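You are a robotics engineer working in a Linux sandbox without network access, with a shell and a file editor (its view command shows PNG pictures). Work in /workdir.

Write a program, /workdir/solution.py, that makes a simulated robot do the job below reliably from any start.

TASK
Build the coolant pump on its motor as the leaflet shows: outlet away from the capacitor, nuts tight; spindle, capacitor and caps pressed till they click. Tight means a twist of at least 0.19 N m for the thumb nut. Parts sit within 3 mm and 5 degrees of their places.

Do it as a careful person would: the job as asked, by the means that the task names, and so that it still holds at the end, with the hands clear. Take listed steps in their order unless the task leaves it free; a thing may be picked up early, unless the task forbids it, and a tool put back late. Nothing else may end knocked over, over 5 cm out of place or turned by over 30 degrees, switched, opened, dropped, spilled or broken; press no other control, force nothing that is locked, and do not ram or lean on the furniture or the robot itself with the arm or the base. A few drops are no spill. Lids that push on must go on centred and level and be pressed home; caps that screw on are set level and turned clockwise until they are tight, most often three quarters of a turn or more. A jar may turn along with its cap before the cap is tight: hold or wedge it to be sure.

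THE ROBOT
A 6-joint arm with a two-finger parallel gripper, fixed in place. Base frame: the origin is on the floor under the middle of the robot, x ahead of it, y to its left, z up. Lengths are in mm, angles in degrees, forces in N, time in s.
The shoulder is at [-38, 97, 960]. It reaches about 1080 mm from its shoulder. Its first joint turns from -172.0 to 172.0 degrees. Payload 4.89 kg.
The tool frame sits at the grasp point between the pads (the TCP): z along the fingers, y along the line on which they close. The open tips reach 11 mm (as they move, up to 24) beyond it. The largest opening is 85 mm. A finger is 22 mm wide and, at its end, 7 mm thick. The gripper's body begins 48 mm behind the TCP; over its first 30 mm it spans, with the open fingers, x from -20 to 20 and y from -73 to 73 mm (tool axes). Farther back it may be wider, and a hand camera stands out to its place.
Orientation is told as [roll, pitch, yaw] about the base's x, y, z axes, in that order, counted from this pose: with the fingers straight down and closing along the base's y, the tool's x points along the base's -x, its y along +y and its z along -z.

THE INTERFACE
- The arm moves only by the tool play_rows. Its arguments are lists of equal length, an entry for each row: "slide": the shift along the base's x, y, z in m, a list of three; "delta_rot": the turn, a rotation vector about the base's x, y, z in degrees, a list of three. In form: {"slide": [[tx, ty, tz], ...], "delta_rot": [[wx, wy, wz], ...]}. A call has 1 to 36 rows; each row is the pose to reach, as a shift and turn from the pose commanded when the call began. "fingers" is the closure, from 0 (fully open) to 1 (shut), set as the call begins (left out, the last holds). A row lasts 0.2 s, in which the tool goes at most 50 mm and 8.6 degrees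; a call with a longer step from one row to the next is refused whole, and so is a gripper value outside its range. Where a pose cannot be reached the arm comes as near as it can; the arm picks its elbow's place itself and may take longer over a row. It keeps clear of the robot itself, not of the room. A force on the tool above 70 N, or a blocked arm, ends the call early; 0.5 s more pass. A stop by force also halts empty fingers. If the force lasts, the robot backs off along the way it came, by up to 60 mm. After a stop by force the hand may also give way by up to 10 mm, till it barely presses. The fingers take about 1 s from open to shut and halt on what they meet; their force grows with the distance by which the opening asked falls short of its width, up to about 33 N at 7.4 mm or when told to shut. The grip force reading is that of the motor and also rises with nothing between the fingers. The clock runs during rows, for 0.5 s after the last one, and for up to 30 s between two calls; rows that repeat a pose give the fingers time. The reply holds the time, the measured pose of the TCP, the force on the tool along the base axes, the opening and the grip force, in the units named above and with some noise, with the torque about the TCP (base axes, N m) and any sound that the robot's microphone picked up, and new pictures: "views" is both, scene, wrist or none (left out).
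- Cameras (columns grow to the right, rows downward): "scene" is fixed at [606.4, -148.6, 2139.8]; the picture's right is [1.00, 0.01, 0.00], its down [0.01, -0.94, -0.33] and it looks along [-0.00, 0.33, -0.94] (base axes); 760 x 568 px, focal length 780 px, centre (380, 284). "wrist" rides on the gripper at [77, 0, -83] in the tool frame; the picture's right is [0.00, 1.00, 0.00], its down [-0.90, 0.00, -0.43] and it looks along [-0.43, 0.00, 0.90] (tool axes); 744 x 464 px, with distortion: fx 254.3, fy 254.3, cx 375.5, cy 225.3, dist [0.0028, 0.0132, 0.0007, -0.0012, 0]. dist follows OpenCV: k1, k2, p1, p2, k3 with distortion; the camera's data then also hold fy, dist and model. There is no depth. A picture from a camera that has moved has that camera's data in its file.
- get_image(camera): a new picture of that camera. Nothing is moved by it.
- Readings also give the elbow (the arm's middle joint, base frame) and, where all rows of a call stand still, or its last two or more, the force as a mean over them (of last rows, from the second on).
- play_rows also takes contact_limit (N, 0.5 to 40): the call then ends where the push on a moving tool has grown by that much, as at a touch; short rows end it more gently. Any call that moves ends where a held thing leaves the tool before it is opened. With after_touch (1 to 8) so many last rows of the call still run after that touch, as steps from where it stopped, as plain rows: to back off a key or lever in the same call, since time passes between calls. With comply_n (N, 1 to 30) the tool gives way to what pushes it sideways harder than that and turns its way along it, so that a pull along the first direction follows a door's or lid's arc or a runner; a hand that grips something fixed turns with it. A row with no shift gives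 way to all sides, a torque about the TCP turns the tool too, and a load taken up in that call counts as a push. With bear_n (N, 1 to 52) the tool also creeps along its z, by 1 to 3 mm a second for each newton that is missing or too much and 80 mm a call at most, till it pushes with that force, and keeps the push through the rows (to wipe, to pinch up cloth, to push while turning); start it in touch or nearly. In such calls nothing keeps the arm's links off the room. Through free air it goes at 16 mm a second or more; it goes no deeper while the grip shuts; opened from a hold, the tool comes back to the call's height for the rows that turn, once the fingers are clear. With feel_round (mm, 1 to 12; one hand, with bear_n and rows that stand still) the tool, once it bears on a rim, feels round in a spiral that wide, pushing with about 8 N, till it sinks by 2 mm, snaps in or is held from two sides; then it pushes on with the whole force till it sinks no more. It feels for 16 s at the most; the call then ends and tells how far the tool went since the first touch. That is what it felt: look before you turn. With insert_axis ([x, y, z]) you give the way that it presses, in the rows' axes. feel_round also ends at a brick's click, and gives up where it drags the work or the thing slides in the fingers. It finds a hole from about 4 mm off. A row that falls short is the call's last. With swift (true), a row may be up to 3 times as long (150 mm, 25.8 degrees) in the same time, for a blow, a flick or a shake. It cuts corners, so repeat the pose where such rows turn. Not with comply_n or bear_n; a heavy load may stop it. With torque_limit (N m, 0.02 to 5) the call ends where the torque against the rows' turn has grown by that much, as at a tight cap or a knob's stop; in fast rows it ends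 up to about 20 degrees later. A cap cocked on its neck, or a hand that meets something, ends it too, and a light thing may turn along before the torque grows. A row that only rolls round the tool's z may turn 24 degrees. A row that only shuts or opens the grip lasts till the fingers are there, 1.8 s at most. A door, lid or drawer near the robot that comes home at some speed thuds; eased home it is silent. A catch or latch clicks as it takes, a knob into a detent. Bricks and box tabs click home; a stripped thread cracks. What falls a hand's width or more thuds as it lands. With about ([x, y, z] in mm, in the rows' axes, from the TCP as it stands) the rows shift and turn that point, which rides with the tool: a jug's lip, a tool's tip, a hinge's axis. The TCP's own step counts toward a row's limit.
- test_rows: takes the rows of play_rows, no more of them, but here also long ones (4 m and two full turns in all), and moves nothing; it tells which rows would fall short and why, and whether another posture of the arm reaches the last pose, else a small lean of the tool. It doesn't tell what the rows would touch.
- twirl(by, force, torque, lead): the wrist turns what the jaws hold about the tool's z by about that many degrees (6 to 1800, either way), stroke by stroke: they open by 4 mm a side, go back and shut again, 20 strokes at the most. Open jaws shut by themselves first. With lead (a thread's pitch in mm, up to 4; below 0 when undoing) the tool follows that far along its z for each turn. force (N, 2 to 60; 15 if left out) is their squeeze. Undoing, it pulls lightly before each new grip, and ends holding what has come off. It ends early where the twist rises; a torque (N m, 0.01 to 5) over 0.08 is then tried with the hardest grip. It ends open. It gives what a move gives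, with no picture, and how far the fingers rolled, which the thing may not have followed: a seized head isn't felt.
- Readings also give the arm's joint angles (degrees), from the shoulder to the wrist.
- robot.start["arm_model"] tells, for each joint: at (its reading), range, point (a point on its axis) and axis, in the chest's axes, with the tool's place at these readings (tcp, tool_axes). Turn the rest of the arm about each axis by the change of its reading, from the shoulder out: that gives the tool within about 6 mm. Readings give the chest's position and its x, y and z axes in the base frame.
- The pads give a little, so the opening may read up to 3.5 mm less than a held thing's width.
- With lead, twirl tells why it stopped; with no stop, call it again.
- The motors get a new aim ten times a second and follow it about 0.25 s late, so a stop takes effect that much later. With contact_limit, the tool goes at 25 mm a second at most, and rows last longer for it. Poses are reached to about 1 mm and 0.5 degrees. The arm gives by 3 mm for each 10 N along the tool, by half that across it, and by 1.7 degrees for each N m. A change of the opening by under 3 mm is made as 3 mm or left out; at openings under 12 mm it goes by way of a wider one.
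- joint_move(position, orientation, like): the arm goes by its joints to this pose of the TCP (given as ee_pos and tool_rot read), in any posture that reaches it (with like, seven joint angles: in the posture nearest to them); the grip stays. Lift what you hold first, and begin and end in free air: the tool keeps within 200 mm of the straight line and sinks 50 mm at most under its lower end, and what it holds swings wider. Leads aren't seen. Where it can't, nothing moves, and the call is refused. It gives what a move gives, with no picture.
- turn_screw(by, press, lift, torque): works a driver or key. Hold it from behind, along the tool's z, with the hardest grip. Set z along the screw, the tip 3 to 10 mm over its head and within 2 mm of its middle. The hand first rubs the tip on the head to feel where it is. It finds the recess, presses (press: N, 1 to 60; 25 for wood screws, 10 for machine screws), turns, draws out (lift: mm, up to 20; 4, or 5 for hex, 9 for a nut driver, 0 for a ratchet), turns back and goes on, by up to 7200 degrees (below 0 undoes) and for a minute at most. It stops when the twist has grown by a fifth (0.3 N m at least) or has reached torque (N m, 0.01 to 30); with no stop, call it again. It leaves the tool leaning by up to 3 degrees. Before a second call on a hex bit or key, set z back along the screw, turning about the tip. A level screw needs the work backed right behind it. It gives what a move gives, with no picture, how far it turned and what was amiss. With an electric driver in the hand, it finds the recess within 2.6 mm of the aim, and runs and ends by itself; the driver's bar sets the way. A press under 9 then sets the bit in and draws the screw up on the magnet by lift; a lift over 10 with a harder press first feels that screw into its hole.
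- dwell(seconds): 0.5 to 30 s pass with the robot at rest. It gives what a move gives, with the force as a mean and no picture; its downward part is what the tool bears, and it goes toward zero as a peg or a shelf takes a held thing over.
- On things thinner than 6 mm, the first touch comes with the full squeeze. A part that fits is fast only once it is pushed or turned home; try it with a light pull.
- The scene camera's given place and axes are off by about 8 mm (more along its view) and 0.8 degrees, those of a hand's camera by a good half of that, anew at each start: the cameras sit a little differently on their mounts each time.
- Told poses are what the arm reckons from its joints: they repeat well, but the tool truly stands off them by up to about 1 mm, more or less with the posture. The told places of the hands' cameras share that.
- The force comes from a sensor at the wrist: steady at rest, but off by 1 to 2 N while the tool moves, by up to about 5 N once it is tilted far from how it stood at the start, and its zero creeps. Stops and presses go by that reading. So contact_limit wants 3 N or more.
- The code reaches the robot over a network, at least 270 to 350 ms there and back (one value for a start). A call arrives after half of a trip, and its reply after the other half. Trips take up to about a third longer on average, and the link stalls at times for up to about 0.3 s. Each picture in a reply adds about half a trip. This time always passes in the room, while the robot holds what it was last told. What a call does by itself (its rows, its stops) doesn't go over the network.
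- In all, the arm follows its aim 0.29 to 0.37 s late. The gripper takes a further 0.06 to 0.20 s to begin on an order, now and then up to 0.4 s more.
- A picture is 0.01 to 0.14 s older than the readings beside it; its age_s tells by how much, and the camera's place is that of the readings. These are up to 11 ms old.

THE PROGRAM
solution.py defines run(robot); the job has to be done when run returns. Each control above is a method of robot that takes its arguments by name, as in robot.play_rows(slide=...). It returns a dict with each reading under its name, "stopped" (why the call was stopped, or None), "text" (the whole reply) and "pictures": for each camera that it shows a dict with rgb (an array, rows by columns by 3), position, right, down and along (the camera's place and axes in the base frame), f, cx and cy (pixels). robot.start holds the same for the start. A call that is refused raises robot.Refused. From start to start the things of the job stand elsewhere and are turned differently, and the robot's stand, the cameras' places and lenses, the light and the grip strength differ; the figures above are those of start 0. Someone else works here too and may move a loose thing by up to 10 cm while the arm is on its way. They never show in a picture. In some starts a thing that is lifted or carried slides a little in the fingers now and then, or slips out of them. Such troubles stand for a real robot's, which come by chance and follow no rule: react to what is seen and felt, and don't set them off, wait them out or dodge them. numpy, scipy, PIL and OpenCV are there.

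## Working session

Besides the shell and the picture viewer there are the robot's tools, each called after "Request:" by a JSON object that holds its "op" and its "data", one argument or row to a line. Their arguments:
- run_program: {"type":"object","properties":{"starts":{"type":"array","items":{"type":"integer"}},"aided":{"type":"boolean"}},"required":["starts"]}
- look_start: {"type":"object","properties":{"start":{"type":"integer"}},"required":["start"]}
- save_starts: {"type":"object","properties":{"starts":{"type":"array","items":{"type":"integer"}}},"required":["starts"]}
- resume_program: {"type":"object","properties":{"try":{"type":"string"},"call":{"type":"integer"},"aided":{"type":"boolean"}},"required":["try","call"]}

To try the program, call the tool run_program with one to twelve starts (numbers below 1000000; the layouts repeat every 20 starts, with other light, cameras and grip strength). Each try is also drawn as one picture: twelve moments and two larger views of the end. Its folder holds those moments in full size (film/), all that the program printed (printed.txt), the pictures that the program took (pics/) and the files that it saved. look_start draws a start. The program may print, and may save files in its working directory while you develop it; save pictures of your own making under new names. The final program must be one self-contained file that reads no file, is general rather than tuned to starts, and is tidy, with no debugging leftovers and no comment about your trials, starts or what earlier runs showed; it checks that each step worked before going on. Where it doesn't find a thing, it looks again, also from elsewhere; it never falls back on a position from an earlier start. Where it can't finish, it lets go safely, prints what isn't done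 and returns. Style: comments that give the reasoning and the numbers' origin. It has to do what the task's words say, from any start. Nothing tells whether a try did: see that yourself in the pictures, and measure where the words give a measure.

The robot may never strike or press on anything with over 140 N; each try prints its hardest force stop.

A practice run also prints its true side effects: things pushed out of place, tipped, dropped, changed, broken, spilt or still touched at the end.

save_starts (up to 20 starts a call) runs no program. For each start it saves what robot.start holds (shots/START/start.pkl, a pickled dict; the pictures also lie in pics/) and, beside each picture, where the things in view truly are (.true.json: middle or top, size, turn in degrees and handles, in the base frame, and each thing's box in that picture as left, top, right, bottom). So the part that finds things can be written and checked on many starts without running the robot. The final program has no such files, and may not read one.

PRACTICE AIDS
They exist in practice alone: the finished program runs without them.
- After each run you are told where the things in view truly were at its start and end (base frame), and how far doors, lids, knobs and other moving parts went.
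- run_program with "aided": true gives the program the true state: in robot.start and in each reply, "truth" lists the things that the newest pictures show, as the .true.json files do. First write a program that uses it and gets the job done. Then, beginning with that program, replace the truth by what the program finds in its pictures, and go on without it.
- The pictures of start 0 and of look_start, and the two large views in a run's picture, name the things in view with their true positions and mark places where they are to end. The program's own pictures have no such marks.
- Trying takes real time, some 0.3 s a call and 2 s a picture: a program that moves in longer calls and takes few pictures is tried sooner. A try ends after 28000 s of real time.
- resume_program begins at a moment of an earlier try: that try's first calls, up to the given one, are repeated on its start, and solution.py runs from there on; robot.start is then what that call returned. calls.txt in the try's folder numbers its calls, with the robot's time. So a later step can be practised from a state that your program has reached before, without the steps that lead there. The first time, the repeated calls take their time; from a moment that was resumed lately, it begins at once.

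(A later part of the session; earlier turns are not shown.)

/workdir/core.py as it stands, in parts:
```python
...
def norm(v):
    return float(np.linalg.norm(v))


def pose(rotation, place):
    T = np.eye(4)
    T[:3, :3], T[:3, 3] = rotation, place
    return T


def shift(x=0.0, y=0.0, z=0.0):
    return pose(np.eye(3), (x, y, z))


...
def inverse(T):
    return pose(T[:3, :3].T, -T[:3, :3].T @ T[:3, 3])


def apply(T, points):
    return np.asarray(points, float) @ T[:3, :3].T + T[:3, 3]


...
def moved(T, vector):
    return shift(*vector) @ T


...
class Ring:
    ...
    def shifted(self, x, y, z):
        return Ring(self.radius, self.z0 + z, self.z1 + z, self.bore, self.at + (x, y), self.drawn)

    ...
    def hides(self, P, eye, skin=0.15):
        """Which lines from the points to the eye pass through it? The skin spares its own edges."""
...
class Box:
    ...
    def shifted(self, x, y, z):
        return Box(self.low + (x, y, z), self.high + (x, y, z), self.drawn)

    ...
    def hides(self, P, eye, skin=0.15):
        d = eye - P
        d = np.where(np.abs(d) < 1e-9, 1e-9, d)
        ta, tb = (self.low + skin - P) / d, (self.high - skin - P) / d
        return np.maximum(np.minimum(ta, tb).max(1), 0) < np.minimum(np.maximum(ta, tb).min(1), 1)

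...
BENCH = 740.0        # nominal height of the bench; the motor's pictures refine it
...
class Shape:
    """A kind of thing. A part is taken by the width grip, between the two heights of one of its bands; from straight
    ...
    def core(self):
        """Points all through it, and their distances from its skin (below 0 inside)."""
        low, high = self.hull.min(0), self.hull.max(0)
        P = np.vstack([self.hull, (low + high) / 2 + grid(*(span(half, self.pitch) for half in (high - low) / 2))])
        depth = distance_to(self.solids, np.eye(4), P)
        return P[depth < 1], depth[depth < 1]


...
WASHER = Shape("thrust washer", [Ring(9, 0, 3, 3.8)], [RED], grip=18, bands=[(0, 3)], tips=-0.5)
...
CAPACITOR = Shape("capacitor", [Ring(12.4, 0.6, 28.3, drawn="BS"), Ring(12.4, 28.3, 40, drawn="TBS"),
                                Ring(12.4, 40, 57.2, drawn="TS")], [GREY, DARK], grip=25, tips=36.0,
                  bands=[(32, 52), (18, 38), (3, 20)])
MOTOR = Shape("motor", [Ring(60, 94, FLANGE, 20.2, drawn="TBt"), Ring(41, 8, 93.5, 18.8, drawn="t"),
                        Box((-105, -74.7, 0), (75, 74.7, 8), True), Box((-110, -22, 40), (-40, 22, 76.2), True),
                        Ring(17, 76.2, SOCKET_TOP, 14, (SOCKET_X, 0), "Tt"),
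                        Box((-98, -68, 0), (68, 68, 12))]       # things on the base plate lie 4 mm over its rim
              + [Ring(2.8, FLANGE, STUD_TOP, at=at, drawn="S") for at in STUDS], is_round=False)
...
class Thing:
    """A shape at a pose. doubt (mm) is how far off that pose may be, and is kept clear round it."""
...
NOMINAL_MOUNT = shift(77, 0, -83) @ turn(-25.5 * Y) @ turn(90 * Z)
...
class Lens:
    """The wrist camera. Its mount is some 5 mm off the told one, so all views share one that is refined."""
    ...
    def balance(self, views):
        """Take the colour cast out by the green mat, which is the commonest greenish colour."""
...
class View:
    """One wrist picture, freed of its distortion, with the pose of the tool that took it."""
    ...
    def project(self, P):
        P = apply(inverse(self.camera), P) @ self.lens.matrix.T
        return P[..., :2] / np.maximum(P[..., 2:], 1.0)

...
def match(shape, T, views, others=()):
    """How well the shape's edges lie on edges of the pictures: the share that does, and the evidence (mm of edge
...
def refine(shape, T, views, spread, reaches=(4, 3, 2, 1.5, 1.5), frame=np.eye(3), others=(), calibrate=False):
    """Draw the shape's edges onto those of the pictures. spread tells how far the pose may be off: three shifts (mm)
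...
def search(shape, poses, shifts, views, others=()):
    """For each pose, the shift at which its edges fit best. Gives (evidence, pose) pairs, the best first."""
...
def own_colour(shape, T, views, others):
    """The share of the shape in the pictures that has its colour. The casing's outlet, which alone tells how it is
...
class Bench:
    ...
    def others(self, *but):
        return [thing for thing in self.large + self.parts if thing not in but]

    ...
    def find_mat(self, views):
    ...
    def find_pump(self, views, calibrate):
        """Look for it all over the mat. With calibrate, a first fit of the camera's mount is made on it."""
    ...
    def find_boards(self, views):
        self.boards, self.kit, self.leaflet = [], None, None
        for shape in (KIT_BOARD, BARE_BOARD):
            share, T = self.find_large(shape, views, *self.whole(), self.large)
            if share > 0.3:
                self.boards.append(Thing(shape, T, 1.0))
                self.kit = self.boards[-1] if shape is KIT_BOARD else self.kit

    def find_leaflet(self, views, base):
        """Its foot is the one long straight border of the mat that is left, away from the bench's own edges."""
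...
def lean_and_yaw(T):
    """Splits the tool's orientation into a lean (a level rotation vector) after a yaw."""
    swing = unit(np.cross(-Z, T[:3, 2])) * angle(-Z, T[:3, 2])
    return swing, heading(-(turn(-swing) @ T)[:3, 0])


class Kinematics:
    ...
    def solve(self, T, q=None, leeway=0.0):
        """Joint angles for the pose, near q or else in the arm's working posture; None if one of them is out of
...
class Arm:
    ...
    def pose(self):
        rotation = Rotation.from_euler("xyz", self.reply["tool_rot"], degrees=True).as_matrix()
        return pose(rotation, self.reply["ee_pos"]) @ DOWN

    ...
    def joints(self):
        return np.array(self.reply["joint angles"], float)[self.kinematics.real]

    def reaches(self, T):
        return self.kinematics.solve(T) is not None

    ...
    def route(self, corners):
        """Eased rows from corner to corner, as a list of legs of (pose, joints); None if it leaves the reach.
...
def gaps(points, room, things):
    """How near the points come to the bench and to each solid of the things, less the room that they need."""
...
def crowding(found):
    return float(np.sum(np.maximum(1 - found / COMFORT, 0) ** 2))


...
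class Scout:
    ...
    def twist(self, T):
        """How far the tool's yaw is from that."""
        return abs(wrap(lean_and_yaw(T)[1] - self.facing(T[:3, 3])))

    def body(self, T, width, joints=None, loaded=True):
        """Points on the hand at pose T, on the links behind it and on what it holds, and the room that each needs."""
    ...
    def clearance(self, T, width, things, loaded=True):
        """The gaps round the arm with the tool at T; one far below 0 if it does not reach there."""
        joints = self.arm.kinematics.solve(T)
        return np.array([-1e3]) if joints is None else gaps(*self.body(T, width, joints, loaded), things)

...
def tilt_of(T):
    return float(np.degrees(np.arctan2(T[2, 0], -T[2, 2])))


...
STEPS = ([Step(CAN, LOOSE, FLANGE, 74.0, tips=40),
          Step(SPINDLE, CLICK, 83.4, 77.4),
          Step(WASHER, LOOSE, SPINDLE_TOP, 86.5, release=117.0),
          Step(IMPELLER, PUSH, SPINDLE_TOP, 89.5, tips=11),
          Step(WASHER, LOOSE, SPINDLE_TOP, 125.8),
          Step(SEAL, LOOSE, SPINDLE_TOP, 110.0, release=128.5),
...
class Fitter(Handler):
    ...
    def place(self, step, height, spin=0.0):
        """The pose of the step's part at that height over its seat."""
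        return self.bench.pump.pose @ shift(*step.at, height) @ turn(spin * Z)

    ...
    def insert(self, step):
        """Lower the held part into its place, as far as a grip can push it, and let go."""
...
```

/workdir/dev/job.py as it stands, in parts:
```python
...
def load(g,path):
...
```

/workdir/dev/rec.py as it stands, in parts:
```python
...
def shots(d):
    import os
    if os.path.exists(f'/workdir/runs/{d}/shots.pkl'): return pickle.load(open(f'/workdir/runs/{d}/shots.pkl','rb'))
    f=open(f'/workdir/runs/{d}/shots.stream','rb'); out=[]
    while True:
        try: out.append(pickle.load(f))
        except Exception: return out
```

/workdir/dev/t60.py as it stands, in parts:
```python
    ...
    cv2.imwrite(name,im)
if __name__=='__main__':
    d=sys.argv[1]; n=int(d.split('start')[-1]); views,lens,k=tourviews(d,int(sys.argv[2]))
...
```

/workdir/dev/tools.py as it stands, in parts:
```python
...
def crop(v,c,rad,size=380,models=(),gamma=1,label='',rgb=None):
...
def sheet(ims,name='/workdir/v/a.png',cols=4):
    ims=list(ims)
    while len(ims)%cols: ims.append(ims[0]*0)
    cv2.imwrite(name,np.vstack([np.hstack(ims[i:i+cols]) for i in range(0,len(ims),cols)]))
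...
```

View /workdir/runs/033_start100/film.png

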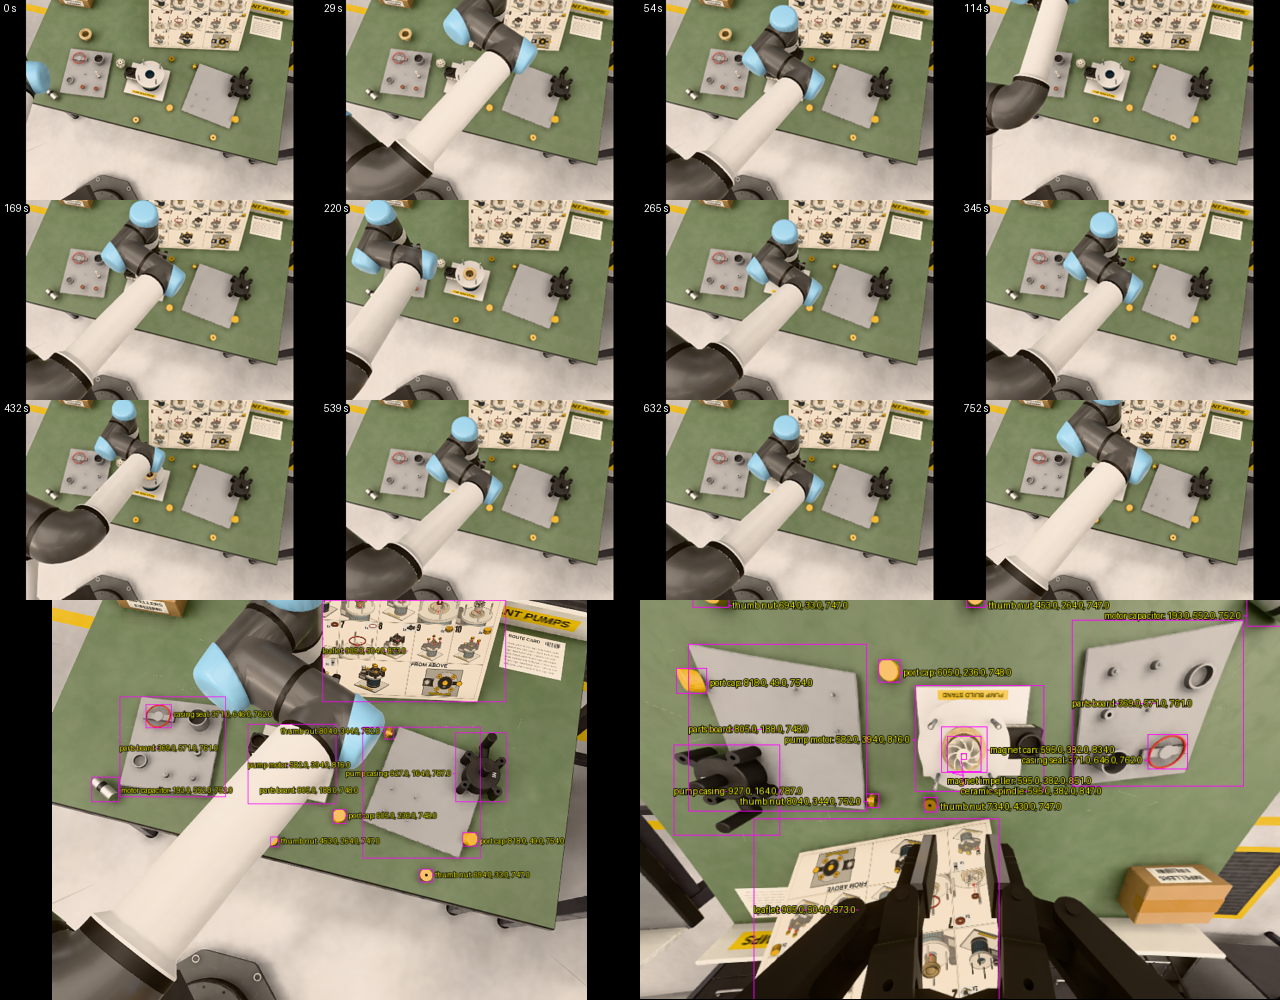

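```bash
cd /workdir && ls runs/033_start100/pics | grep wrist.png | tr '\n' ' '; cat runs/033_start100/pics/005_wrist.json | cut -c1-900; ls -la --time-style=full-iso runs/033_start*/printed.txt | awk '{print $7,$9}'
```

```text
000_wrist.png 003_wrist.png 005_wrist.png 006_wrist.png 008_wrist.png 009_wrist.png 011_wrist.png 012_wrist.png 014_wrist.png 015_wrist.png 017_wrist.png 019_wrist.png 021_wrist.png 022_wrist.png 024_wrist.png 026_wrist.png 027_wrist.png 031_wrist.png 032_wrist.png 034_wrist.png 037_wrist.png 042_wrist.png 043_wrist.png 046_wrist.png 053_wrist.png 055_wrist.png 057_wrist.png 058_wrist.png 060_wrist.png 064_wrist.png 069_wrist.png 070_wrist.png 072_wrist.png 079_wrist.png 080_wrist.png 082_wrist.png 084_wrist.png 085_wrist.png 087_wrist.png 093_wrist.png 094_wrist.png 097_wrist.png 106_wrist.png 107_wrist.png 109_wrist.png 110_wrist.png 112_wrist.png 114_wrist.png 118_wrist.png 120_wrist.png 122_wrist.png 129_wrist.png 130_wrist.png 132_wrist.png 134_wrist.png 135_wrist.png 138_wrist.png 142_wrist.png 143_wrist.png 146_wrist.png 154_wrist.png 156_wrist.png 158_wrist.png 159_wrist.png 176_wrist.png 177_wrist.png 179_wrist.png 180_wrist.png 198_wrist.png 199_wrist.png 201_wrist.png 202_wrist.png 219_wrist.png 220_wrist.png 222_wrist.png 223_wrist.png 240_wrist.png 241_wrist.png 244_wrist.png 245_wrist.png {"position": [302.6, 322.7, 1132.5], "right": [-0.8028, 0.5962, -0.0035], "down": [0.5357, 0.724, 0.4346], "along": [0.2617, 0.3469, -0.9007], "f": 254.3, "cx": 375.5, "cy": 225.3, "fy": 254.3, "dist": [0.0028, 0.0132, 0.0007, -0.0012, 0], "model": "radial", "age_s": 0.026}
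13:52:55.530531484 runs/033_start100/printed.txt
14:28:26.006621344 runs/033_start101/printed.txt
14:30:56.774627703 runs/033_start102/printed.txt
14:29:18.062623539 runs/033_start103/printed.txt
14:47:34.738669795 runs/033_start104/printed.txt
14:37:55.146645349 runs/033_start105/printed.txt
14:34:48.206637464 runs/033_start106/printed.txt
14:30:49.226627384 runs/033_start110/printed.txt
14:29:43.954624631 runs/033_start116/printed.txt
14:25:50.622614790 runs/033_start117/printed.txt
14:35:20.682638834 runs/033_start118/printed.txt
14:24:13.814610707 runs/033_start119/printed.txt
```

```bash
cd /workdir && cat > dev/pics.py <<'E'
from dev.show import *
import json,os
def reply(d,n,width=20):
    j=json.load(open(f'runs/{d}/pics/{n:03d}_wrist.json')); j['rgb']=cv2.imread(f'runs/{d}/pics/{n:03d}_wrist.png')[:,:,::-1].copy()
    axes=Rotation.from_matrix(np.c_[j['right'],j['down'],j['along']]).as_matrix()@NOMINAL_MOUNT[:3,:3].T
    return dict(pictures={'wrist':j},gripper_width=width,ee_pos=np.array(j['position'])-axes@NOMINAL_MOUNT[:3,3])
def numbers(d): return sorted(int(f[:3]) for f in os.listdir(f'runs/{d}/pics') if f.endswith('_wrist.png'))
def calibrated(d):
    """lens and pump pose from the first pictures of a final run"""
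    ns=numbers(d); R={n:reply(d,n,85) for n in ns[:24]}; lens=Lens(R[0]['pictures']['wrist'])
    tour=[View(r,lens) for n,r in R.items() if n and abs(r['ee_pos'][2]-1050)<2][:12]; lens.balance(tour[:1])
    b=Bench(); b.find_mat(tour); b.find_pump(tour,True)
    vs=[View(r,lens) for n,r in R.items() if norm(r['ee_pos']-apply(b.pump.pose,209*Z))<8]
    b.pump.pose=refine(MOTOR,b.pump.pose,vs,(8,8,2,0,0,3),(12,10,8,6,4,3,2,1.5,1.5),calibrate=True)
    return lens,b
if __name__=='__main__':
    d=sys.argv[1]; lens,b=calibrated(d); a,z=map(int,sys.argv[2:4]); c=apply(b.pump.pose,eval(sys.argv[4])); ims=[]
    for n in numbers(d):
        if a<=n<=z:
            v=View(reply(d,n),lens)
            if norm((v.tool[:3,3]-c)[:2])<130: ims.append(crop(v,c,float(sys.argv[5]),300,label=n,gamma=.8))
    sheet(ims[:16])
E
python3 -m dev.pics 033_start100 100 145 "(0,0,100)" 45
```

```text
(no output)
```

View /workdir/v/a.png

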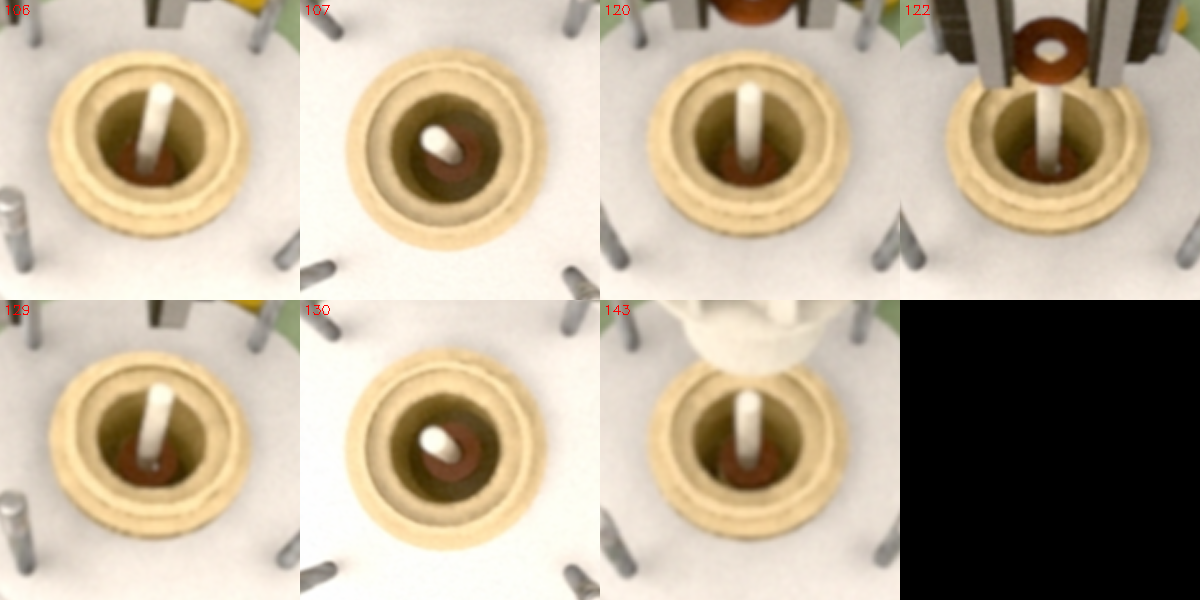

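```bash
cd /workdir && cat > dev/t68.py <<'E'
from dev.pics import *
import types,multiprocessing as mp
def built(k): return Shape('pump',MOTOR.solids+[s.shifted(*st.at,st.seat) for st in STEPS[:k] for s in st.shape.solids],is_round=False)
def pairs(d,lens,b):
    """the pairs of pictures that locate took"""
    ns=numbers(d); J={n:reply(d,n) for n in ns}; out=[]
    for a,c in zip(ns,ns[1:]):
        A,C=(View(J[n],lens) for n in (a,c)) if abs(norm(J[a]['ee_pos']-J[c]['ee_pos'])-80.6)<2 else (None,None)
        if A and norm((A.tool[:3,3]-b.pump.pose[:3,3])[:2])<130: out.append((a,A,C))
    return out
def g(d):
    cv2.setNumThreads(1); lens,b=calibrated(d); P=pairs(d,lens,b); txt=[]; step=STEPS[2]; sh=built(2)
    for a,A,C in P[1:5]:
        views=[A,C]; T0=refine(sh,b.pump.pose,views,(4,4,0,0,0,2),(5,4,3,2,1.5,1.5)); others=[Thing(sh,T0)]
        T=T0@shift(z=step.seat); pts=apply(T,WASHER.core[0][WASHER.core[1]<-.3]); px=[]
        for v in views:
            u,w=v.project(pts[~others[0].hides(pts,v.eye)]).round().astype(int).T
            px.append((cv2.GaussianBlur(v.image,(0,0),.8)*lens.gains)[w,u])
        m=np.median(np.vstack(px),0); L=np.log(m+12)
        txt.append(f"{a}: sh {match(WASHER,T,views,others)[0]:.2f} col {own_colour(WASHER,T,views,others):.2f} {m.round()} rg {L[0]-L[1]:.2f} gb {L[1]-L[2]:.2f}")
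    return d+' '+str(lens.gains)+'\n   '+'\n   '.join(txt)
if __name__=='__main__':
    with mp.Pool(2) as P:
        for o in P.imap(g,[d for d in sorted(os.listdir('runs')) if d[:3]=='033']): print(o,flush=True)
E
time python3 -m dev.t68; grep -h "locate" runs/03[012]*/log.txt runs/027*/log.txt | awk '{print $(NF-1),$NF}' | sort -k2 -n | awk '$2>0.05 && $2<0.75' | tr '\n' ';'
```

```text
033_start100 [0.56 0.61 0.65]
   70: sh 0.43 col 0.00 [52. 42. 20.] rg 0.16 gb 0.53
   79: sh 0.53 col 0.00 [60. 51. 31.] rg 0.14 gb 0.37
   106: sh 0.40 col 0.39 [43. 25. 11.] rg 0.39 gb 0.50
   129: sh 0.40 col 0.47 [47. 27. 12.] rg 0.42 gb 0.48
033_start101 [0.67 0.78 0.82]
   76: sh 0.52 col 0.00 [55. 46. 21.] rg 0.14 gb 0.57
   85: sh 0.58 col 0.00 [59. 51. 28.] rg 0.12 gb 0.45
   111: sh 0.38 col 0.71 [38. 20.  5.] rg 0.45 gb 0.60
   135: sh 0.24 col 0.00 [118. 121. 109.] rg -0.02 gb 0.09
033_start102 [0.74 0.74 0.67]
   70: sh 0.49 col 0.00 [68. 59. 40.] rg 0.12 gb 0.31
   79: sh 0.64 col 0.00 [70. 62. 47.] rg 0.09 gb 0.23
   103: sh 0.36 col 0.85 [44. 26. 20.] rg 0.40 gb 0.15
   154: sh 0.21 col 0.00 [134. 134. 119.] rg 0.00 gb 0.11
033_start103 [0.85 0.87 0.85]
   70: sh 0.45 col 0.00 [66. 54. 27.] rg 0.17 gb 0.54
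   81: sh 0.61 col 0.00 [68. 59. 38.] rg 0.12 gb 0.35
   107: sh 0.32 col 0.60 [48. 27. 13.] rg 0.44 gb 0.44
   146: sh 0.17 col 0.00 [135. 134. 122.] rg 0.00 gb 0.09
033_start104 [0.81 0.88 0.84]
   77: sh 0.55 col 0.00 [51. 40. 18.] rg 0.19 gb 0.56
   86: sh 0.56 col 0.00 [57. 47. 28.] rg 0.16 gb 0.40
   111: sh 0.43 col 0.83 [42. 19.  8.] rg 0.54 gb 0.46
   153: sh 0.32 col 0.23 [81. 78. 68.] rg 0.03 gb 0.11
033_start105 [0.82 0.83 0.79]
   95: sh 0.52 col 0.00 [52. 43. 22.] rg 0.16 gb 0.48
   104: sh 0.56 col 0.00 [60. 53. 37.] rg 0.10 gb 0.29
   127: sh 0.38 col 0.88 [39. 18. 10.] rg 0.55 gb 0.30
   151: sh 0.14 col 0.00 [120. 119. 107.] rg 0.01 gb 0.09
033_start106 [0.81 0.82 0.74]
   66: sh 0.46 col 0.00 [66. 54. 32.] rg 0.17 gb 0.39
   75: sh 0.61 col 0.00 [62. 53. 39.] rg 0.13 gb 0.25
   101: sh 0.39 col 0.87 [40. 18. 14.] rg 0.56 gb 0.14
   125: sh 0.16 col 0.00 [146. 144. 130.] rg 0.01 gb 0.09
033_start110 [0.69 0.7  0.61]
   69: sh 0.43 col 0.00 [65. 55. 38.] rg 0.14 gb 0.30
   78: sh 0.51 col 0.00 [67. 60. 46.] rg 0.09 gb 0.23
   104: sh 0.36 col 0.83 [50. 31. 25.] rg 0.36 gb 0.15
   128: sh 0.18 col 0.00 [135. 135. 118.] rg -0.00 gb 0.13
033_start116 [0.92 0.96 0.9 ]
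   88: sh 0.49 col 0.00 [65. 54. 30.] rg 0.16 gb 0.44
   97: sh 0.60 col 0.00 [57. 48. 33.] rg 0.13 gb 0.29
   121: sh 0.42 col 0.83 [41. 20. 11.] rg 0.49 gb 0.34
   146: sh 0.18 col 0.00 [116. 116. 105.] rg -0.00 gb 0.09
033_start117 [0.81 0.89 0.93]
   72: sh 0.49 col 0.00 [59. 47. 23.] rg 0.19 gb 0.53
   81: sh 0.61 col 0.00 [53. 43. 24.] rg 0.16 gb 0.42
   104: sh 0.40 col 0.82 [46. 22.  7.] rg 0.52 gb 0.57
   129: sh 0.21 col 0.17 [104. 101.  93.] rg 0.03 gb 0.08
033_start118 [0.67 0.71 0.69]
   70: sh 0.49 col 0.00 [60. 50. 25.] rg 0.15 gb 0.51
   81: sh 0.58 col 0.00 [56. 48. 29.] rg 0.12 gb 0.37
   112: sh 0.61 col 0.00 [61. 53. 34.] rg 0.11 gb 0.34
   139: sh 0.38 col 0.67 [41. 22.  8.] rg 0.45 gb 0.51
033_start119 [0.63 0.65 0.56]
   74: sh 0.45 col 0.00 [56. 48. 31.] rg 0.13 gb 0.34
   84: sh 0.52 col 0.00 [53. 47. 32.] rg 0.11 gb 0.29
   109: sh 0.40 col 0.83 [42. 22. 16.] rg 0.47 gb 0.19
   132: sh 0.25 col 0.05 [ 99. 100.  89.] rg -0.01 gb 0.11
0.49 0.09;0.35 0.13;0.35 0.16;0.27 0.28;0.11 0.36;0.39 0.36;0.22 0.37;0.58 0.42;0.67 0.58;0.39 0.60;0.76 0.64;0.77 0.68;0.82 0.68;0.23 0.70;0.34 0.70;0.64 0.70;0.34 0.71;0.40 0.72;0.35 0.73;0.61 0.73;0.76 0.73;
real	0m31.189s
user	0m56.221s
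sys	0m3.639s
```

```bash
cd /workdir && cat > dev/t69.py <<'E'
import glob,re,collections
D=collections.defaultdict(list)
for f in sorted(glob.glob('runs/0[23]*/log.txt')):
    if f[5:8]<'027': continue
    k=0; L=open(f).read().splitlines(); normal=False
    for i,l in enumerate(L):
        if m:=re.search(r'== state (\d+)',l): k=int(m[1])
        if m:=re.search(r'FAILED (\d+)',l): k=int(m[1])+1
        if ' lower ' in l or 'twirl' in l or 'pressed' in l or 'centred' in l: normal=True
        if 'TROUBLE' in l: normal=False
        if ' locate ' in l:
            a=l.split(); D[k if k<7 else 7 if k<11 else 11 if k<13 else 13,normal].append((float(a[-1]),float(a[-2]),f[5:8]+'/'+f.split('start')[1][:2]))
for key in sorted(D):
    v=sorted(D[key]); print(key,len(v),'lowest colour',v[:5] if key[1] else v,'lowest share',sorted(x[1] for x in v)[:3])
E
python3 dev/t69.py | cut -c1-420; tail -32 runs/033_start101/calls.txt | tr '\n' ';'; ls runs/033_start101/pics | grep wrist.png | tail -22 | cut -c1-3 | tr '\n' ' '
```

```text
(0, False) 16 lowest colour [(0.0, 0.08, '030/62'), (0.0, 0.09, '031/66'), (0.0, 0.1, '030/48'), (0.0, 0.1, '030/49'), (0.0, 0.1, '030/54'), (0.0, 0.1, '030/57'), (0.0, 0.1, '030/60'), (0.0, 0.1, '031/64'), (0.0, 0.11, '030/58'), (0.36, 0.11, '031/65'), (0.79, 0.13, '030/53'), (0.83, 0.16, '032/75'), (0.88, 0.2, '030/59'), (0.9, 0.36, '030/47'), (0.95, 0.49, '030/63'), (0.96, 0.55, '031/67')] lowest share [0.08, 0.09
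(0, True) 27 lowest colour [(0.93, 0.49, '027/45'), (0.93, 0.5, '030/62'), (0.93, 0.54, '027/44'), (0.93, 0.56, '030/47'), (0.94, 0.53, '027/43')] lowest share [0.49, 0.49, 0.5]
(1, False) 25 lowest colour [(0.0, 0.24, '030/56'), (0.0, 0.25, '031/64'), (0.0, 0.25, '031/64'), (0.0, 0.25, '032/73'), (0.0, 0.26, '031/64'), (0.0, 0.28, '032/72'), (0.0, 0.3, '031/64'), (0.0, 0.31, '032/68'), (0.0, 0.31, '032/74'), (0.0, 0.33, '032/69'), (0.0, 0.34, '031/64'), (0.0, 0.34, '031/65'), (0.0, 0.34, '031/65'), (0.01, 0.26, '030/57'), (0.02, 0.27, '027/46'), (0.02, 0.27, '030/48'), (0.03, 0.25, '030/63'
(1, True) 18 lowest colour [(0.58, 0.67, '032/74'), (0.6, 0.39, '030/56'), (0.64, 0.76, '027/41'), (0.68, 0.77, '027/50'), (0.68, 0.82, '027/46')] lowest share [0.39, 0.6, 0.67]
(2, False) 2 lowest colour [(0.0, 0.72, '027/43'), (0.0, 0.77, '031/67')] lowest share [0.72, 0.77]
(2, True) 11 lowest colour [(0.71, 0.34, '027/51'), (0.73, 0.35, '027/41'), (0.75, 0.39, '027/44'), (0.75, 0.41, '027/52'), (0.75, 0.41, '027/55')] lowest share [0.34, 0.34, 0.35]
(3, False) 1 lowest colour [(0.36, 0.39, '031/67')] lowest share [0.39]
(3, True) 22 lowest colour [(0.99, 0.71, '027/43'), (0.99, 0.79, '027/44'), (0.99, 0.82, '027/50'), (1.0, 0.68, '027/45'), (1.0, 0.73, '027/42')] lowest share [0.68, 0.71, 0.73]
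(4, False) 1 lowest colour [(0.0, 0.45, '027/46')] lowest share [0.45]
(4, True) 10 lowest colour [(0.88, 0.7, '027/44'), (0.9, 0.63, '027/51'), (0.92, 0.66, '027/55'), (0.94, 0.62, '027/45'), (0.94, 0.71, '027/46')] lowest share [0.59, 0.62, 0.63]
(5, False) 3 lowest colour [(0.0, 0.59, '027/52'), (0.09, 0.49, '027/52'), (0.42, 0.58, '031/67')] lowest share [0.49, 0.58, 0.59]
(5, True) 7 lowest colour [(0.96, 0.81, '027/44'), (0.98, 0.63, '027/55'), (0.98, 0.65, '027/42'), (0.98, 0.69, '027/50'), (0.98, 0.71, '027/51')] lowest share [0.61, 0.63, 0.65]
(6, False) 1 lowest colour [(0.0, 0.15, '031/67')] lowest share [0.15]
(6, True) 49 lowest colour [(0.7, 0.64, '027/51'), (0.73, 0.61, '027/42'), (0.82, 0.6, '027/45'), (0.82, 0.67, '027/55'), (0.84, 0.6, '027/51')] lowest share [0.58, 0.6, 0.6]
(7, False) 2 lowest colour [(0.0, 0.24, '027/44'), (0.0, 0.26, '027/44')] lowest share [0.24, 0.26]
(7, True) 28 lowest colour [(0.93, 0.75, '027/44'), (0.95, 0.69, '027/55'), (0.95, 0.75, '027/41'), (0.95, 0.76, '027/44'), (0.96, 0.65, '027/51')] lowest share [0.64, 0.65, 0.65]
(11, False) 1 lowest colour [(0.0, 0.17, '027/44')] lowest share [0.17]
(11, True) 24 lowest colour [(1.0, 0.72, '027/45'), (1.0, 0.72, '027/51'), (1.0, 0.73, '027/42'), (1.0, 0.74, '027/42'), (1.0, 0.74, '027/50')] lowest share [0.72, 0.72, 0.73]
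(13, False) 2 lowest colour [(1.0, 0.32, '027/45'), (1.0, 0.4, '027/45')] lowest share [0.32, 0.4]
(13, True) 8 lowest colour [(0.92, 0.6, '027/42'), (0.92, 0.67, '027/55'), (0.96, 0.74, '027/41'), (0.97, 0.71, '027/50'), (0.97, 0.76, '027/41')] lowest share [0.41, 0.6, 0.67]
395 2284.1 s play_rows;396 2288.3 s play_rows;397 2290.5 s play_rows;398 2292.3 s play_rows;399 2295.3 s play_rows;400 2300.1 s play_rows;401 2302.3 s play_rows;402 2305.2 s play_rows;403 2307.3 s play_rows;404 2310.7 s play_rows;405 2314.4 s play_rows;406 2317.8 s play_rows;407 2319.5 s play_rows;408 2321.4 s play_rows;409 2324.3 s play_rows;410 2326.1 s play_rows;411 2329.4 s play_rows;412 2331.6 s play_rows;413 2334.1 s play_rows;414 2337.2 s play_rows;415 2340.2 s play_rows;416 2343.7 s play_rows;417 2347.5 s play_rows;418 2351.3 s play_rows;419 2355.2 s play_rows;420 2358.6 s play_rows;421 2361.6 s play_rows;422 2365.0 s play_rows;423 2379.8 s play_rows;424 2382.0 s play_rows;425 2384.5 s play_rows;426 2387.7 s play_rows;441 442 446 450 452 454 461 462 464 465 474 475 476 477 478 479 480 481 482 483 484 485 
```

```bash
cd /workdir && for f in runs/027*/log.txt runs/03[012]*/log.txt; do awk -v f=${f:5:11} '/== state/{k=$5} / push /{print f,"k",k,$0}' $f; done | cut -c1-120 | awk '{print $3, $8, $9, $(NF-2), $NF}' | tr -d ']' | sort -n -k1,1 -k2,2 | awk '{k=$1" "$2; a[k]=a[k]" "$3"/"$4"/"substr($5,1,1)} END{for(k in a) print k":"a[k]}' | sort -n | cut -c1-600
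```

```text
[48 73.35: [-3.7/18.4/F
3 22: 89.43/False/
6 22: 110.99/2.8/F 111.00/1.8/F 111.00/1.8/F 111.00/3.4/F 111.01/2.6/F 111.09/1.7/F 111.09/2.1/F 111.09/2.2/F 111.19/False/ 111.19/1.6/F 111.19/1.8/F 111.19/2.5/F 111.19/2.8/F 111.19/2.8/F 111.19/3.4/F 111.19/3.5/F 111.19/3.6/F 111.20/3.3/F 111.21/3.8/F 111.29/False/ 111.29/1.6/F 111.29/2.7/F 111.29/3.2/F 111.29/3.5/F 111.29/3.5/F 111.30/2.9/F 111.30/3.8/F 111.39/False/ 111.39/2.9/F 111.49/3.2/F 111.49/3.3/F 111.49/3.6/F 111.49/3.6/F 111.49/3.9/F 111.69/1.9/F
6 34: 110.81/2.8/F 110.90/3.3/F 110.99/False/ 110.99/1.6/F 110.99/3.1/F 110.99/3.5/F 111.00/2.8/F 111.00/3.6/F 111.09/False/ 111.09/2.2/F 111.09/3.1/F 111.09/3.3/F 111.09/3.7/F 111.09/3.9/F 111.10/2.9/F 111.10/2.9/F 111.19/False/ 111.19/2.9/F 111.19/3.1/F 111.19/3.2/F 111.19/3.3/F 111.19/3.5/F 111.19/3.6/F 111.19/3.7/F 111.20/2.3/F 111.29/2.6/F 111.29/3.3/F 111.29/3.4/F 111.29/3.6/F 111.31/2.7/F 111.39/2.3/F 111.39/4.1/F 111.50/3.3/F 111.59/2.6/F 111.59/2.6/F
6 40: 110.59/3.3/F 110.69/2.8/F 110.69/3.4/F 110.69/3.4/F 110.70/2.2/F 110.70/3.8/F 110.79/2.4/F 110.79/3.4/F 110.79/3.6/F 110.80/3.3/F 110.89/2.3/F 110.89/2.9/F 110.89/3.3/F 110.89/3.4/F 110.89/3.9/F 110.90/3.1/F 110.90/3.5/F 110.90/4.1/F 110.99/False/ 110.99/False/ 110.99/2.4/F 110.99/2.7/F 110.99/2.9/F 110.99/3.1/F 110.99/3.2/F 110.99/3.2/F 110.99/3.6/F 110.99/3.8/F 111.02/False/ 111.09/False/ 111.09/2.4/F 111.09/3.2/F 111.09/3.6/F 111.09/3.8/F 111.10/False/ 111.10/3.6/F 111.19/False/ 111.19/2.4/F 111.19/2.6/F 111.19/2.7/F 111.19/2.9/F 111.19/3.2/F 111.19/3.4/F 111.19/3.4/F 111.19/3.4/F 111
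```

```bash
cd /workdir && python3 -m dev.pics 033_start101 430 490 "(-90,0,120)" 70
```

```text
(no output)
```

View /workdir/v/a.png

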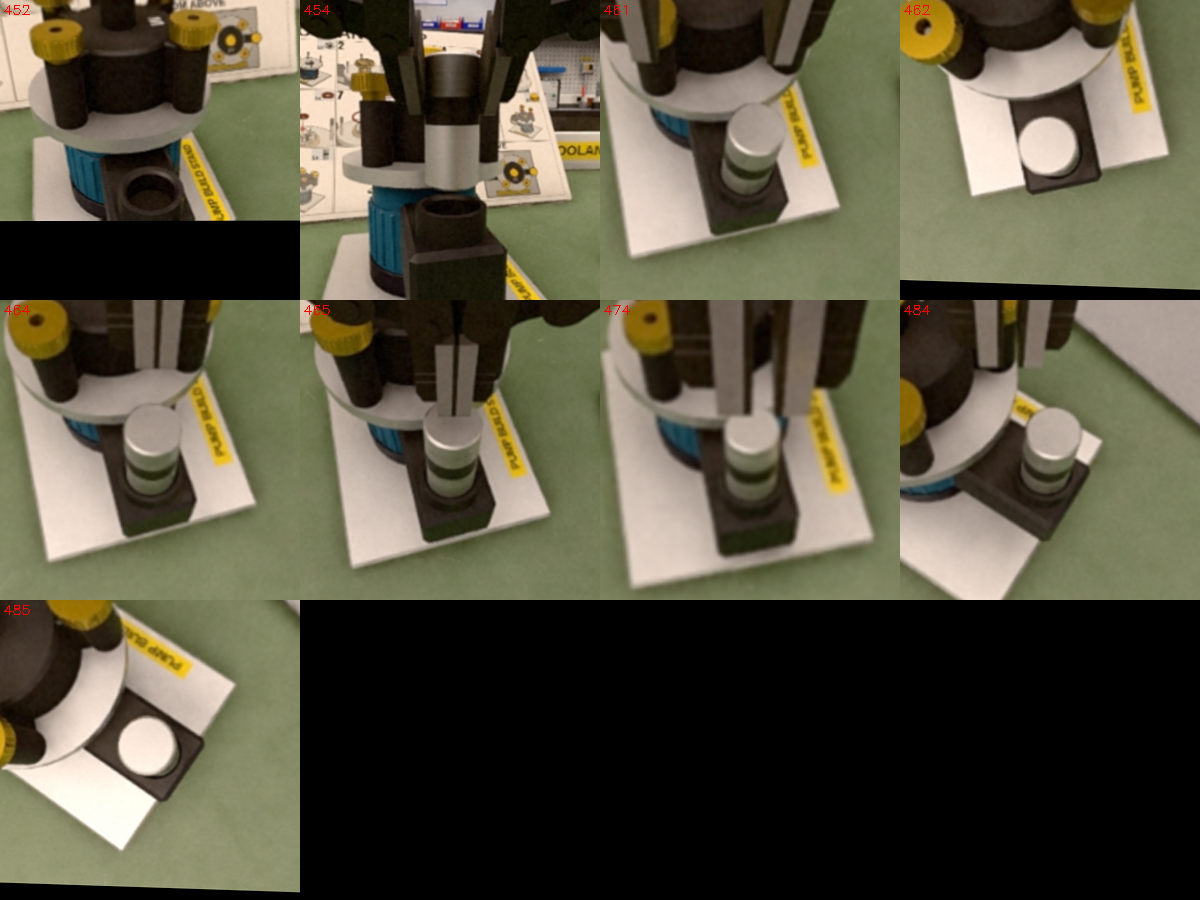

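```bash
cd /workdir && python3 - <<'E'
from dev.pics import *
d='033_start105'
for n in numbers(d)[-62:]:
    r=reply(d,n); j=r['pictures']['wrist']; axes=np.c_[j['right'],j['down'],j['along']]@NOMINAL_MOUNT[:3,:3].T
    T=pose(axes,r['ee_pos']); print(n,r['ee_pos'].round().astype(int),round(tilt_of(T)),round(lean_and_yaw(T)[1]),end=' | ')
E
```

```text
451 [545 481 845] 58 120 | 458 [616 452 866] 0 43 | 459 [541 532 867] 0 43 | 460 [553 468 867] 0 43 | 463 [561 470 840] 55 -14 | 467 [562 470 840] 55 -14 | 469 [565 448 823] -25 120 | 478 [571 405 841] 0 -16 | 479 [602 510 841] 0 -16 | 480 [553 468 841] 0 -16 | 483 [561 446 812] 34 -60 | 489 [560 446 813] 34 -60 | 490 [367 260 991] -54 -18 | 492 [140 603 818] 34 0 | 498 [ 155  714 1050] 0 82 | 500 [ 123  477 1050] 0 82 | 501 [ 297  418 1050] 0 60 | 502 [ 436  299 1050] 0 38 | 503 [ 519  135 1050] 0 16 | 504 [ 536  -47 1050] 0 -5 | 505 [ 775  -71 1050] 0 -6 | 506 [ 749  203 1050] 0 16 | 507 [ 624  447 1050] 0 38 | 508 [ 416  626 1050] 0 60 | 509 [363 264 965] 0 60 | 510 [433 306 966] 0 60 | 512 [380 255 965] 0 46 | 513 [380 255 925] 0 46 | 518 [175 631 831] 0 84 | 519 [ 66 642 831] 0 84 | 520 [117 602 831] 0 84 | 523 [140 603 812] 35 0 | 528 [140 603 812] 35 -1 | 531 [385 241 992] -55 105 | 533 [141 603 818] 35 0 | 539 [ 157  715 1050] 0 82 | 540 [ 124  477 1050] 0 82 | 541 [ 297  418 1050] 0 60 | 542 [ 437  298 1050] 0 38 | 543 [ 520  135 1050] 0 16 | 544 [ 537  -47 1050] 0 -6 | 545 [ 775  -71 1050] 0 -6 | 546 [ 751  202 1050] 0 16 | 547 [ 625  447 1050] 0 38 | 548 [ 417  626 1049] 0 60 | 549 [364 265 966] 0 60 | 550 [433 306 966] 0 60 | 552 [381 256 965] 0 45 | 553 [381 255 926] 0 45 | 558 [176 631 831] 0 84 | 559 [ 66 641 831] 0 84 | 560 [118 601 831] 0 84 | 564 [141 603 813] 35 0 | 568 [141 603 812] 35 0 | 569 [367 259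 992] -55 -14 | 571 [366 259 896] -55 -15 | 577 [386 275 967] 0 -15 | 578 [444 219 967] 0 -15 | 580 [381 255 966] 0 45 | 582 [381 255 927] 0 31 | 589 [371 272 966] 0 30 | 590 [452 273 966] 0 30 | 
```

View /workdir/runs/033_start105/film.png

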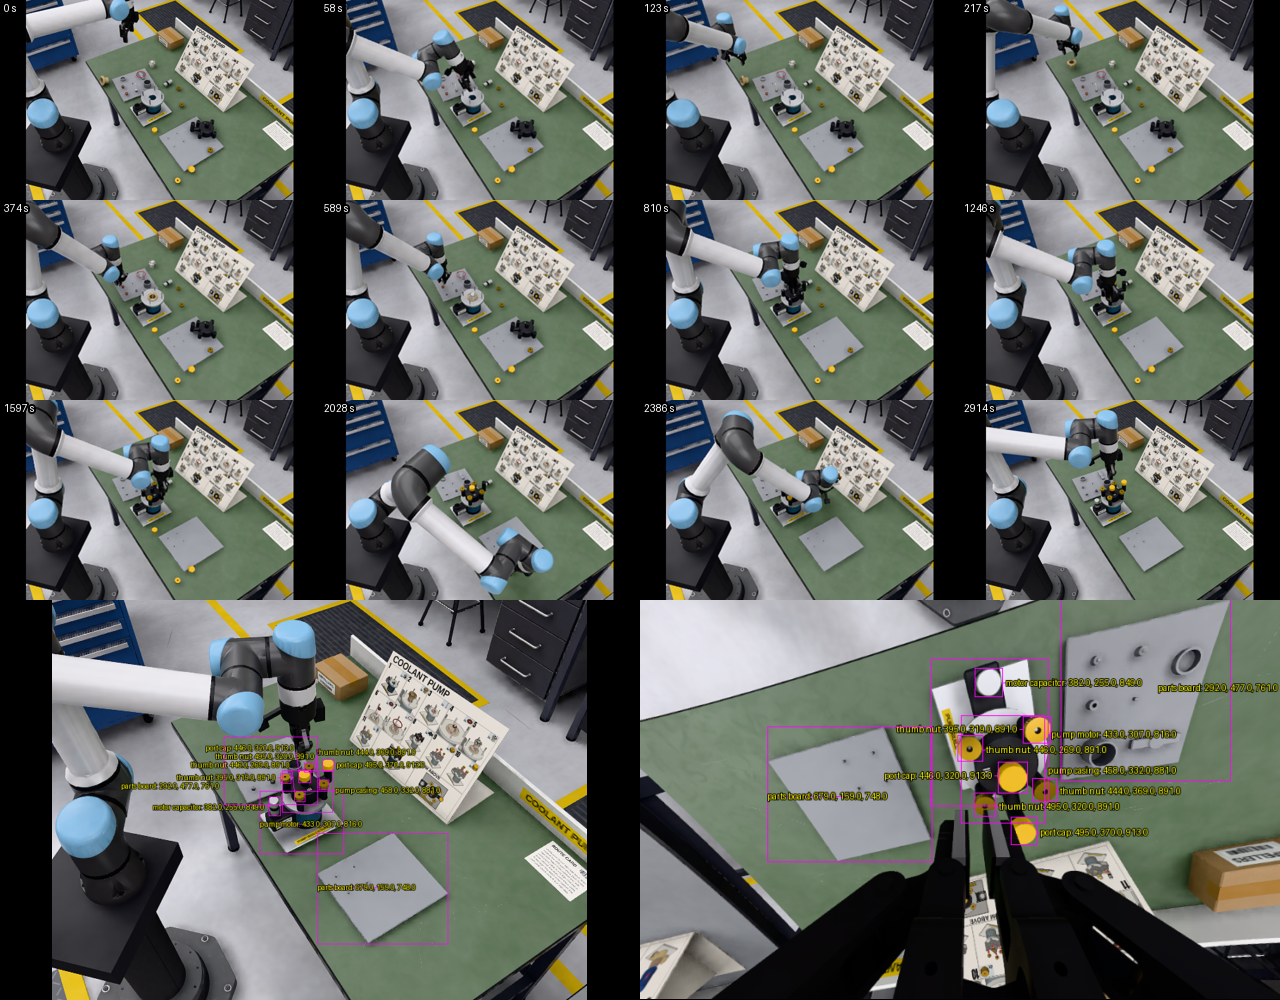

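Request:
{"op": "save_starts", "data": {
  "starts": [105]
}}

```text
shots/105: start.pkl, pics/000_scene.true.json, pics/000_wrist.true.json
```

```bash
cd /workdir && cat > dev/t70.py <<'E'
from dev.t68 import *
d='033_start105'; lens,b=calibrated(d)
f=Fitter(types.SimpleNamespace(start=pickle.load(open('shots/105/start.pkl','rb')))); f.bench=b; f.lens=lens
views=[View(reply(d,n,85),lens) for n in (498,500,501,502,503,504,505,506,507,508)]
b.pump.shape=f.built=built(13); b.find_boards(views); b.find_leaflet(views,f.base); step=STEPS[13]
low=View(reply(d,571),lens).tool; spin=0
grip=inverse(f.place(step,step.entry+10,0))@low; f.held=Thing(CAPACITOR,inverse(grip)); k=f.arm.kinematics
for spin in range(0,360,15):
    L,H=(f.place(step,z,spin)@grip for z in (83,f.ceiling-BENCH+45)); room=f.clearance(L,32.4,b.others(),loaded=False)
    if room.min()>-1.5:
        T=f.place(step,104,spin)@grip; H2=moved(T,95*Z); q=k.solve(H2)
        s=f'{spin} yaw {lean_and_yaw(L)[1]:.0f} gap {room.min():.1f} cost {crowding(room)+f.twist(L)/400:.2f} high {f.arm.reaches(H)} {q}'
        if q is not None:
            q7=np.zeros(7); q7[k.real]=q; f.arm.reply['joint angles']=q7; f.arm.reply['gripper_width']=24; f.arm.aim=H2
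            legs=f.arm.route([H2,T]); s+=' route '+str(legs and np.array([gaps(*f.body(P,24,j),b.others()).min() for P,j in legs[0]]))
        print(s)
E
python3 -m dev.t70
```

```text
0 yaw -15 gap 2.7 cost 0.74 high True [ 45.42  -2.67 145.28 178.09 134.69  45.49] route [47.31 36.46 19.97  9.72]
105 yaw 90 gap 16.4 cost 0.13 high False None
120 yaw 105 gap 3.4 cost 0.69 high True [ -13.07   -8.94  128.35   85.19   44.44 -132.75] route [47.24 36.78 20.37  9.72]
```

```bash
cd /workdir && cat runs/0[23]*/replies.txt | grep -o "heard[^|]*" | sed 's/[0-9.]\+/N/g' | sort | uniq -c | sort -rn | head -12; for f in runs/027_start4[125]/log.txt runs/027_start5[01]/log.txt; do awk '/== state/{k=$5} k>=11 && k<13 && /lower|press|push|bear|locate|state/' $f | cut -c1-110; done | head -60; python3 - <<'E'
import pickle,glob,sys
sys.path.insert(0,'/workdir')
from dev.rec import shots
import collections
for d in ('027_start41','027_start42','027_start45','027_start50','027_start51','027_start55'):
    o=[]
    for tag,n,r in shots(d):
        z=sorted(t['centre'][2] for t in r.get('truth') or [] if t['name']=='port cap' and 905<t['centre'][2]<925)
        if z and (not o or o[-1][1]!=z): o.append((n,z))
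    print(d,o)
E
```

```text
     31 heard: snap
     16 heard: thud
      8 heard: thud 
      3 heard: snap 
      1 heard: thud, thud, thud
      1 heard: thud, thud
[327 1895] == state 11 call 327 real 3293
[369 2088] lower False 167.70 [0.4 0.5 0.2] off [0.5 0.2] 0
[370 2091] lower False 164.90 [-0.8 -0.8 10.4] off [ 0.8 -0.1] 0
[374 2100] locate [ 0.4 -0.3  0.8] 0.51 0.81 1.00
[378 2110] press touch 166.50
[379 2115] bear 25  [-3.7 -2.1 22.7] 0.00 2
[381 2118] pressed 25 165.40 0.00 1
[385 2127] locate [ 0.2 -0.2 -0.2] 0.75 0.84 1.00
[385 2127] == state 12 call 385 real 3523
[399 2185] lower False 167.59 [ 0.5  0.7 -0.5] off [ 0.1 -0.2] 0
[400 2187] lower False 164.79 [-1.  -1.1 11.4] off [ 0.6 -0.5] 0
[404 2196] locate [ 0.5 -0.2  1. ] 1.05 0.79 1.00
[408 2207] press touch 166.50
[409 2212] bear 25  [-4.8 -2.5 22.9] 0.00 3
[411 2215] pressed 25 166.50 0.00 0
[412 2220] bear 38  [-6.2 -3.3 33.9] 0.00 3
[414 2223] pressed 38 166.50 0.00 0
[415 2228] bear 52  [-7.5 -4.3 45.1] 0.00 3
[417 2232] pressed 52 166.30 0.00 0
[421 2240] locate [ 0.4 -0.2  0.9] 1.01 0.78 1.00
[272 1593] == state 11 call 272 real 3049
[303 1715] lower False 168.00 [-0.1 -0.1 -0.1] off [-0.2 -0.2] 0
[304 1717] lower True 165.60 [-1.8 -2.3 13.2] off [-0.2 -0.1] 0
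[308 1726] locate [ 0.  -0.2  0.6] 0.67 0.74 1.00
[312 1737] press touch 166.00
[313 1742] bear 25  [-3.7 -4.  22.9] 0.00 2
[315 1745] pressed 25 164.90 0.00 1
[319 1753] locate [ 0.1  0.1 -0.2] 0.65 0.75 1.00
[319 1753] == state 12 call 319 real 3268
[335 1815] lower False 167.28 [-0.6 -0.7  0.2] off [-0.1 -0.2] 0
[336 1817] lower True 165.39 [-1.8 -2.2 13.7] off [-0.3 -0.7] 0
[340 1826] locate [-0.2 -0.2  0.7] 0.80 0.75 1.00
[344 1837] press touch 166.00
[345 1841] bear 25  [-3.6 -3.7 23. ] 0.00 2
[347 1845] pressed 25 166.10 0.00 0
[348 1849] bear 38  [-4.2 -5.7 34.2] 0.00 3
[350 1853] pressed 38 164.90 0.00 1
[354 1861] locate [-0.1 -0.  -0.4] 0.56 0.73 1.00
[319 1881] == state 11 call 319 real 3330
[335 1954] lower False 167.67 [-0.9  0.2  0.3] off [0.4 0.3] 0
[336 1956] lower True 166.17 [-3.2 -0.8 14.6] off [0.6 0.1] 0
[340 1965] locate [0.2 0.2 1.6] 0.93 0.79 1.00
[344 1976] press touch 166.31
[345 1981] bear 25  [-4.5 -3.2 22.9] 0.00 2
[347 1984] pressed 25 165.21 0.00 1
[351 1993] locate [ 0.1  0.1 -0. ] 0.20 0.78 1.00
[351 1993] == state 12 call 351 real 3460
[367 2064] lower False 167.65 [-0.9 -0.4 -0.2] off [ 0.3 -0. ] 0
[368 2067] lower True 165.85 [-2.1 -1.5 13.4] off [ 0.9 -0.2] 0
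[372 2076] locate [ 0.4 -0.1  1.3] 0.49 0.78 1.00
[376 2087] press touch 166.51
[377 2092] bear 25  [-4.8 -1.9 22.6] 0.00 3
[379 2096] pressed 25 165.31 0.00 1
[383 2104] locate [ 0.  -0.2  0.4] 0.78 0.72 1.00
[268 1619] == state 11 call 268 real 3140
[299 1744] lower False 168.00 [ 0.2  0.4 -1.4] off [-0.1  0.4] 0
[300 1746] lower False 165.20 [-1.1 -0.1  9.1] off [0.1 1.2] 0
[304 1755] locate [0.6 0.7 0.9] 0.69 0.85 1.00
[308 1767] press touch 166.49
[309 1771] bear 25  [-4.2 -2.3 22.3] 0.00 2
027_start41 [(373, [914.0]), (384, [913.0]), (403, [913.0, 914.0])]
027_start42 [(307, [914.0]), (318, [913.0]), (339, [913.0, 914.0]), (353, [913.0, 913.0])]
027_start45 [(339, [914.0]), (350, [913.0]), (371, [913.0, 914.0]), (382, [913.0, 913.0])]
027_start50 [(303, [914.0]), (314, [913.0]), (334, [913.0, 914.0]), (345, [913.0, 913.0])]
027_start51 [(319, [914.0]), (330, [913.0]), (349, [913.0, 914.0]), (360, [913.0, 913.0])]
027_start55 [(287, [914.0]), (298, [913.0]), (317, [913.0, 914.0]), (328, [913.0, 913.0])]
```

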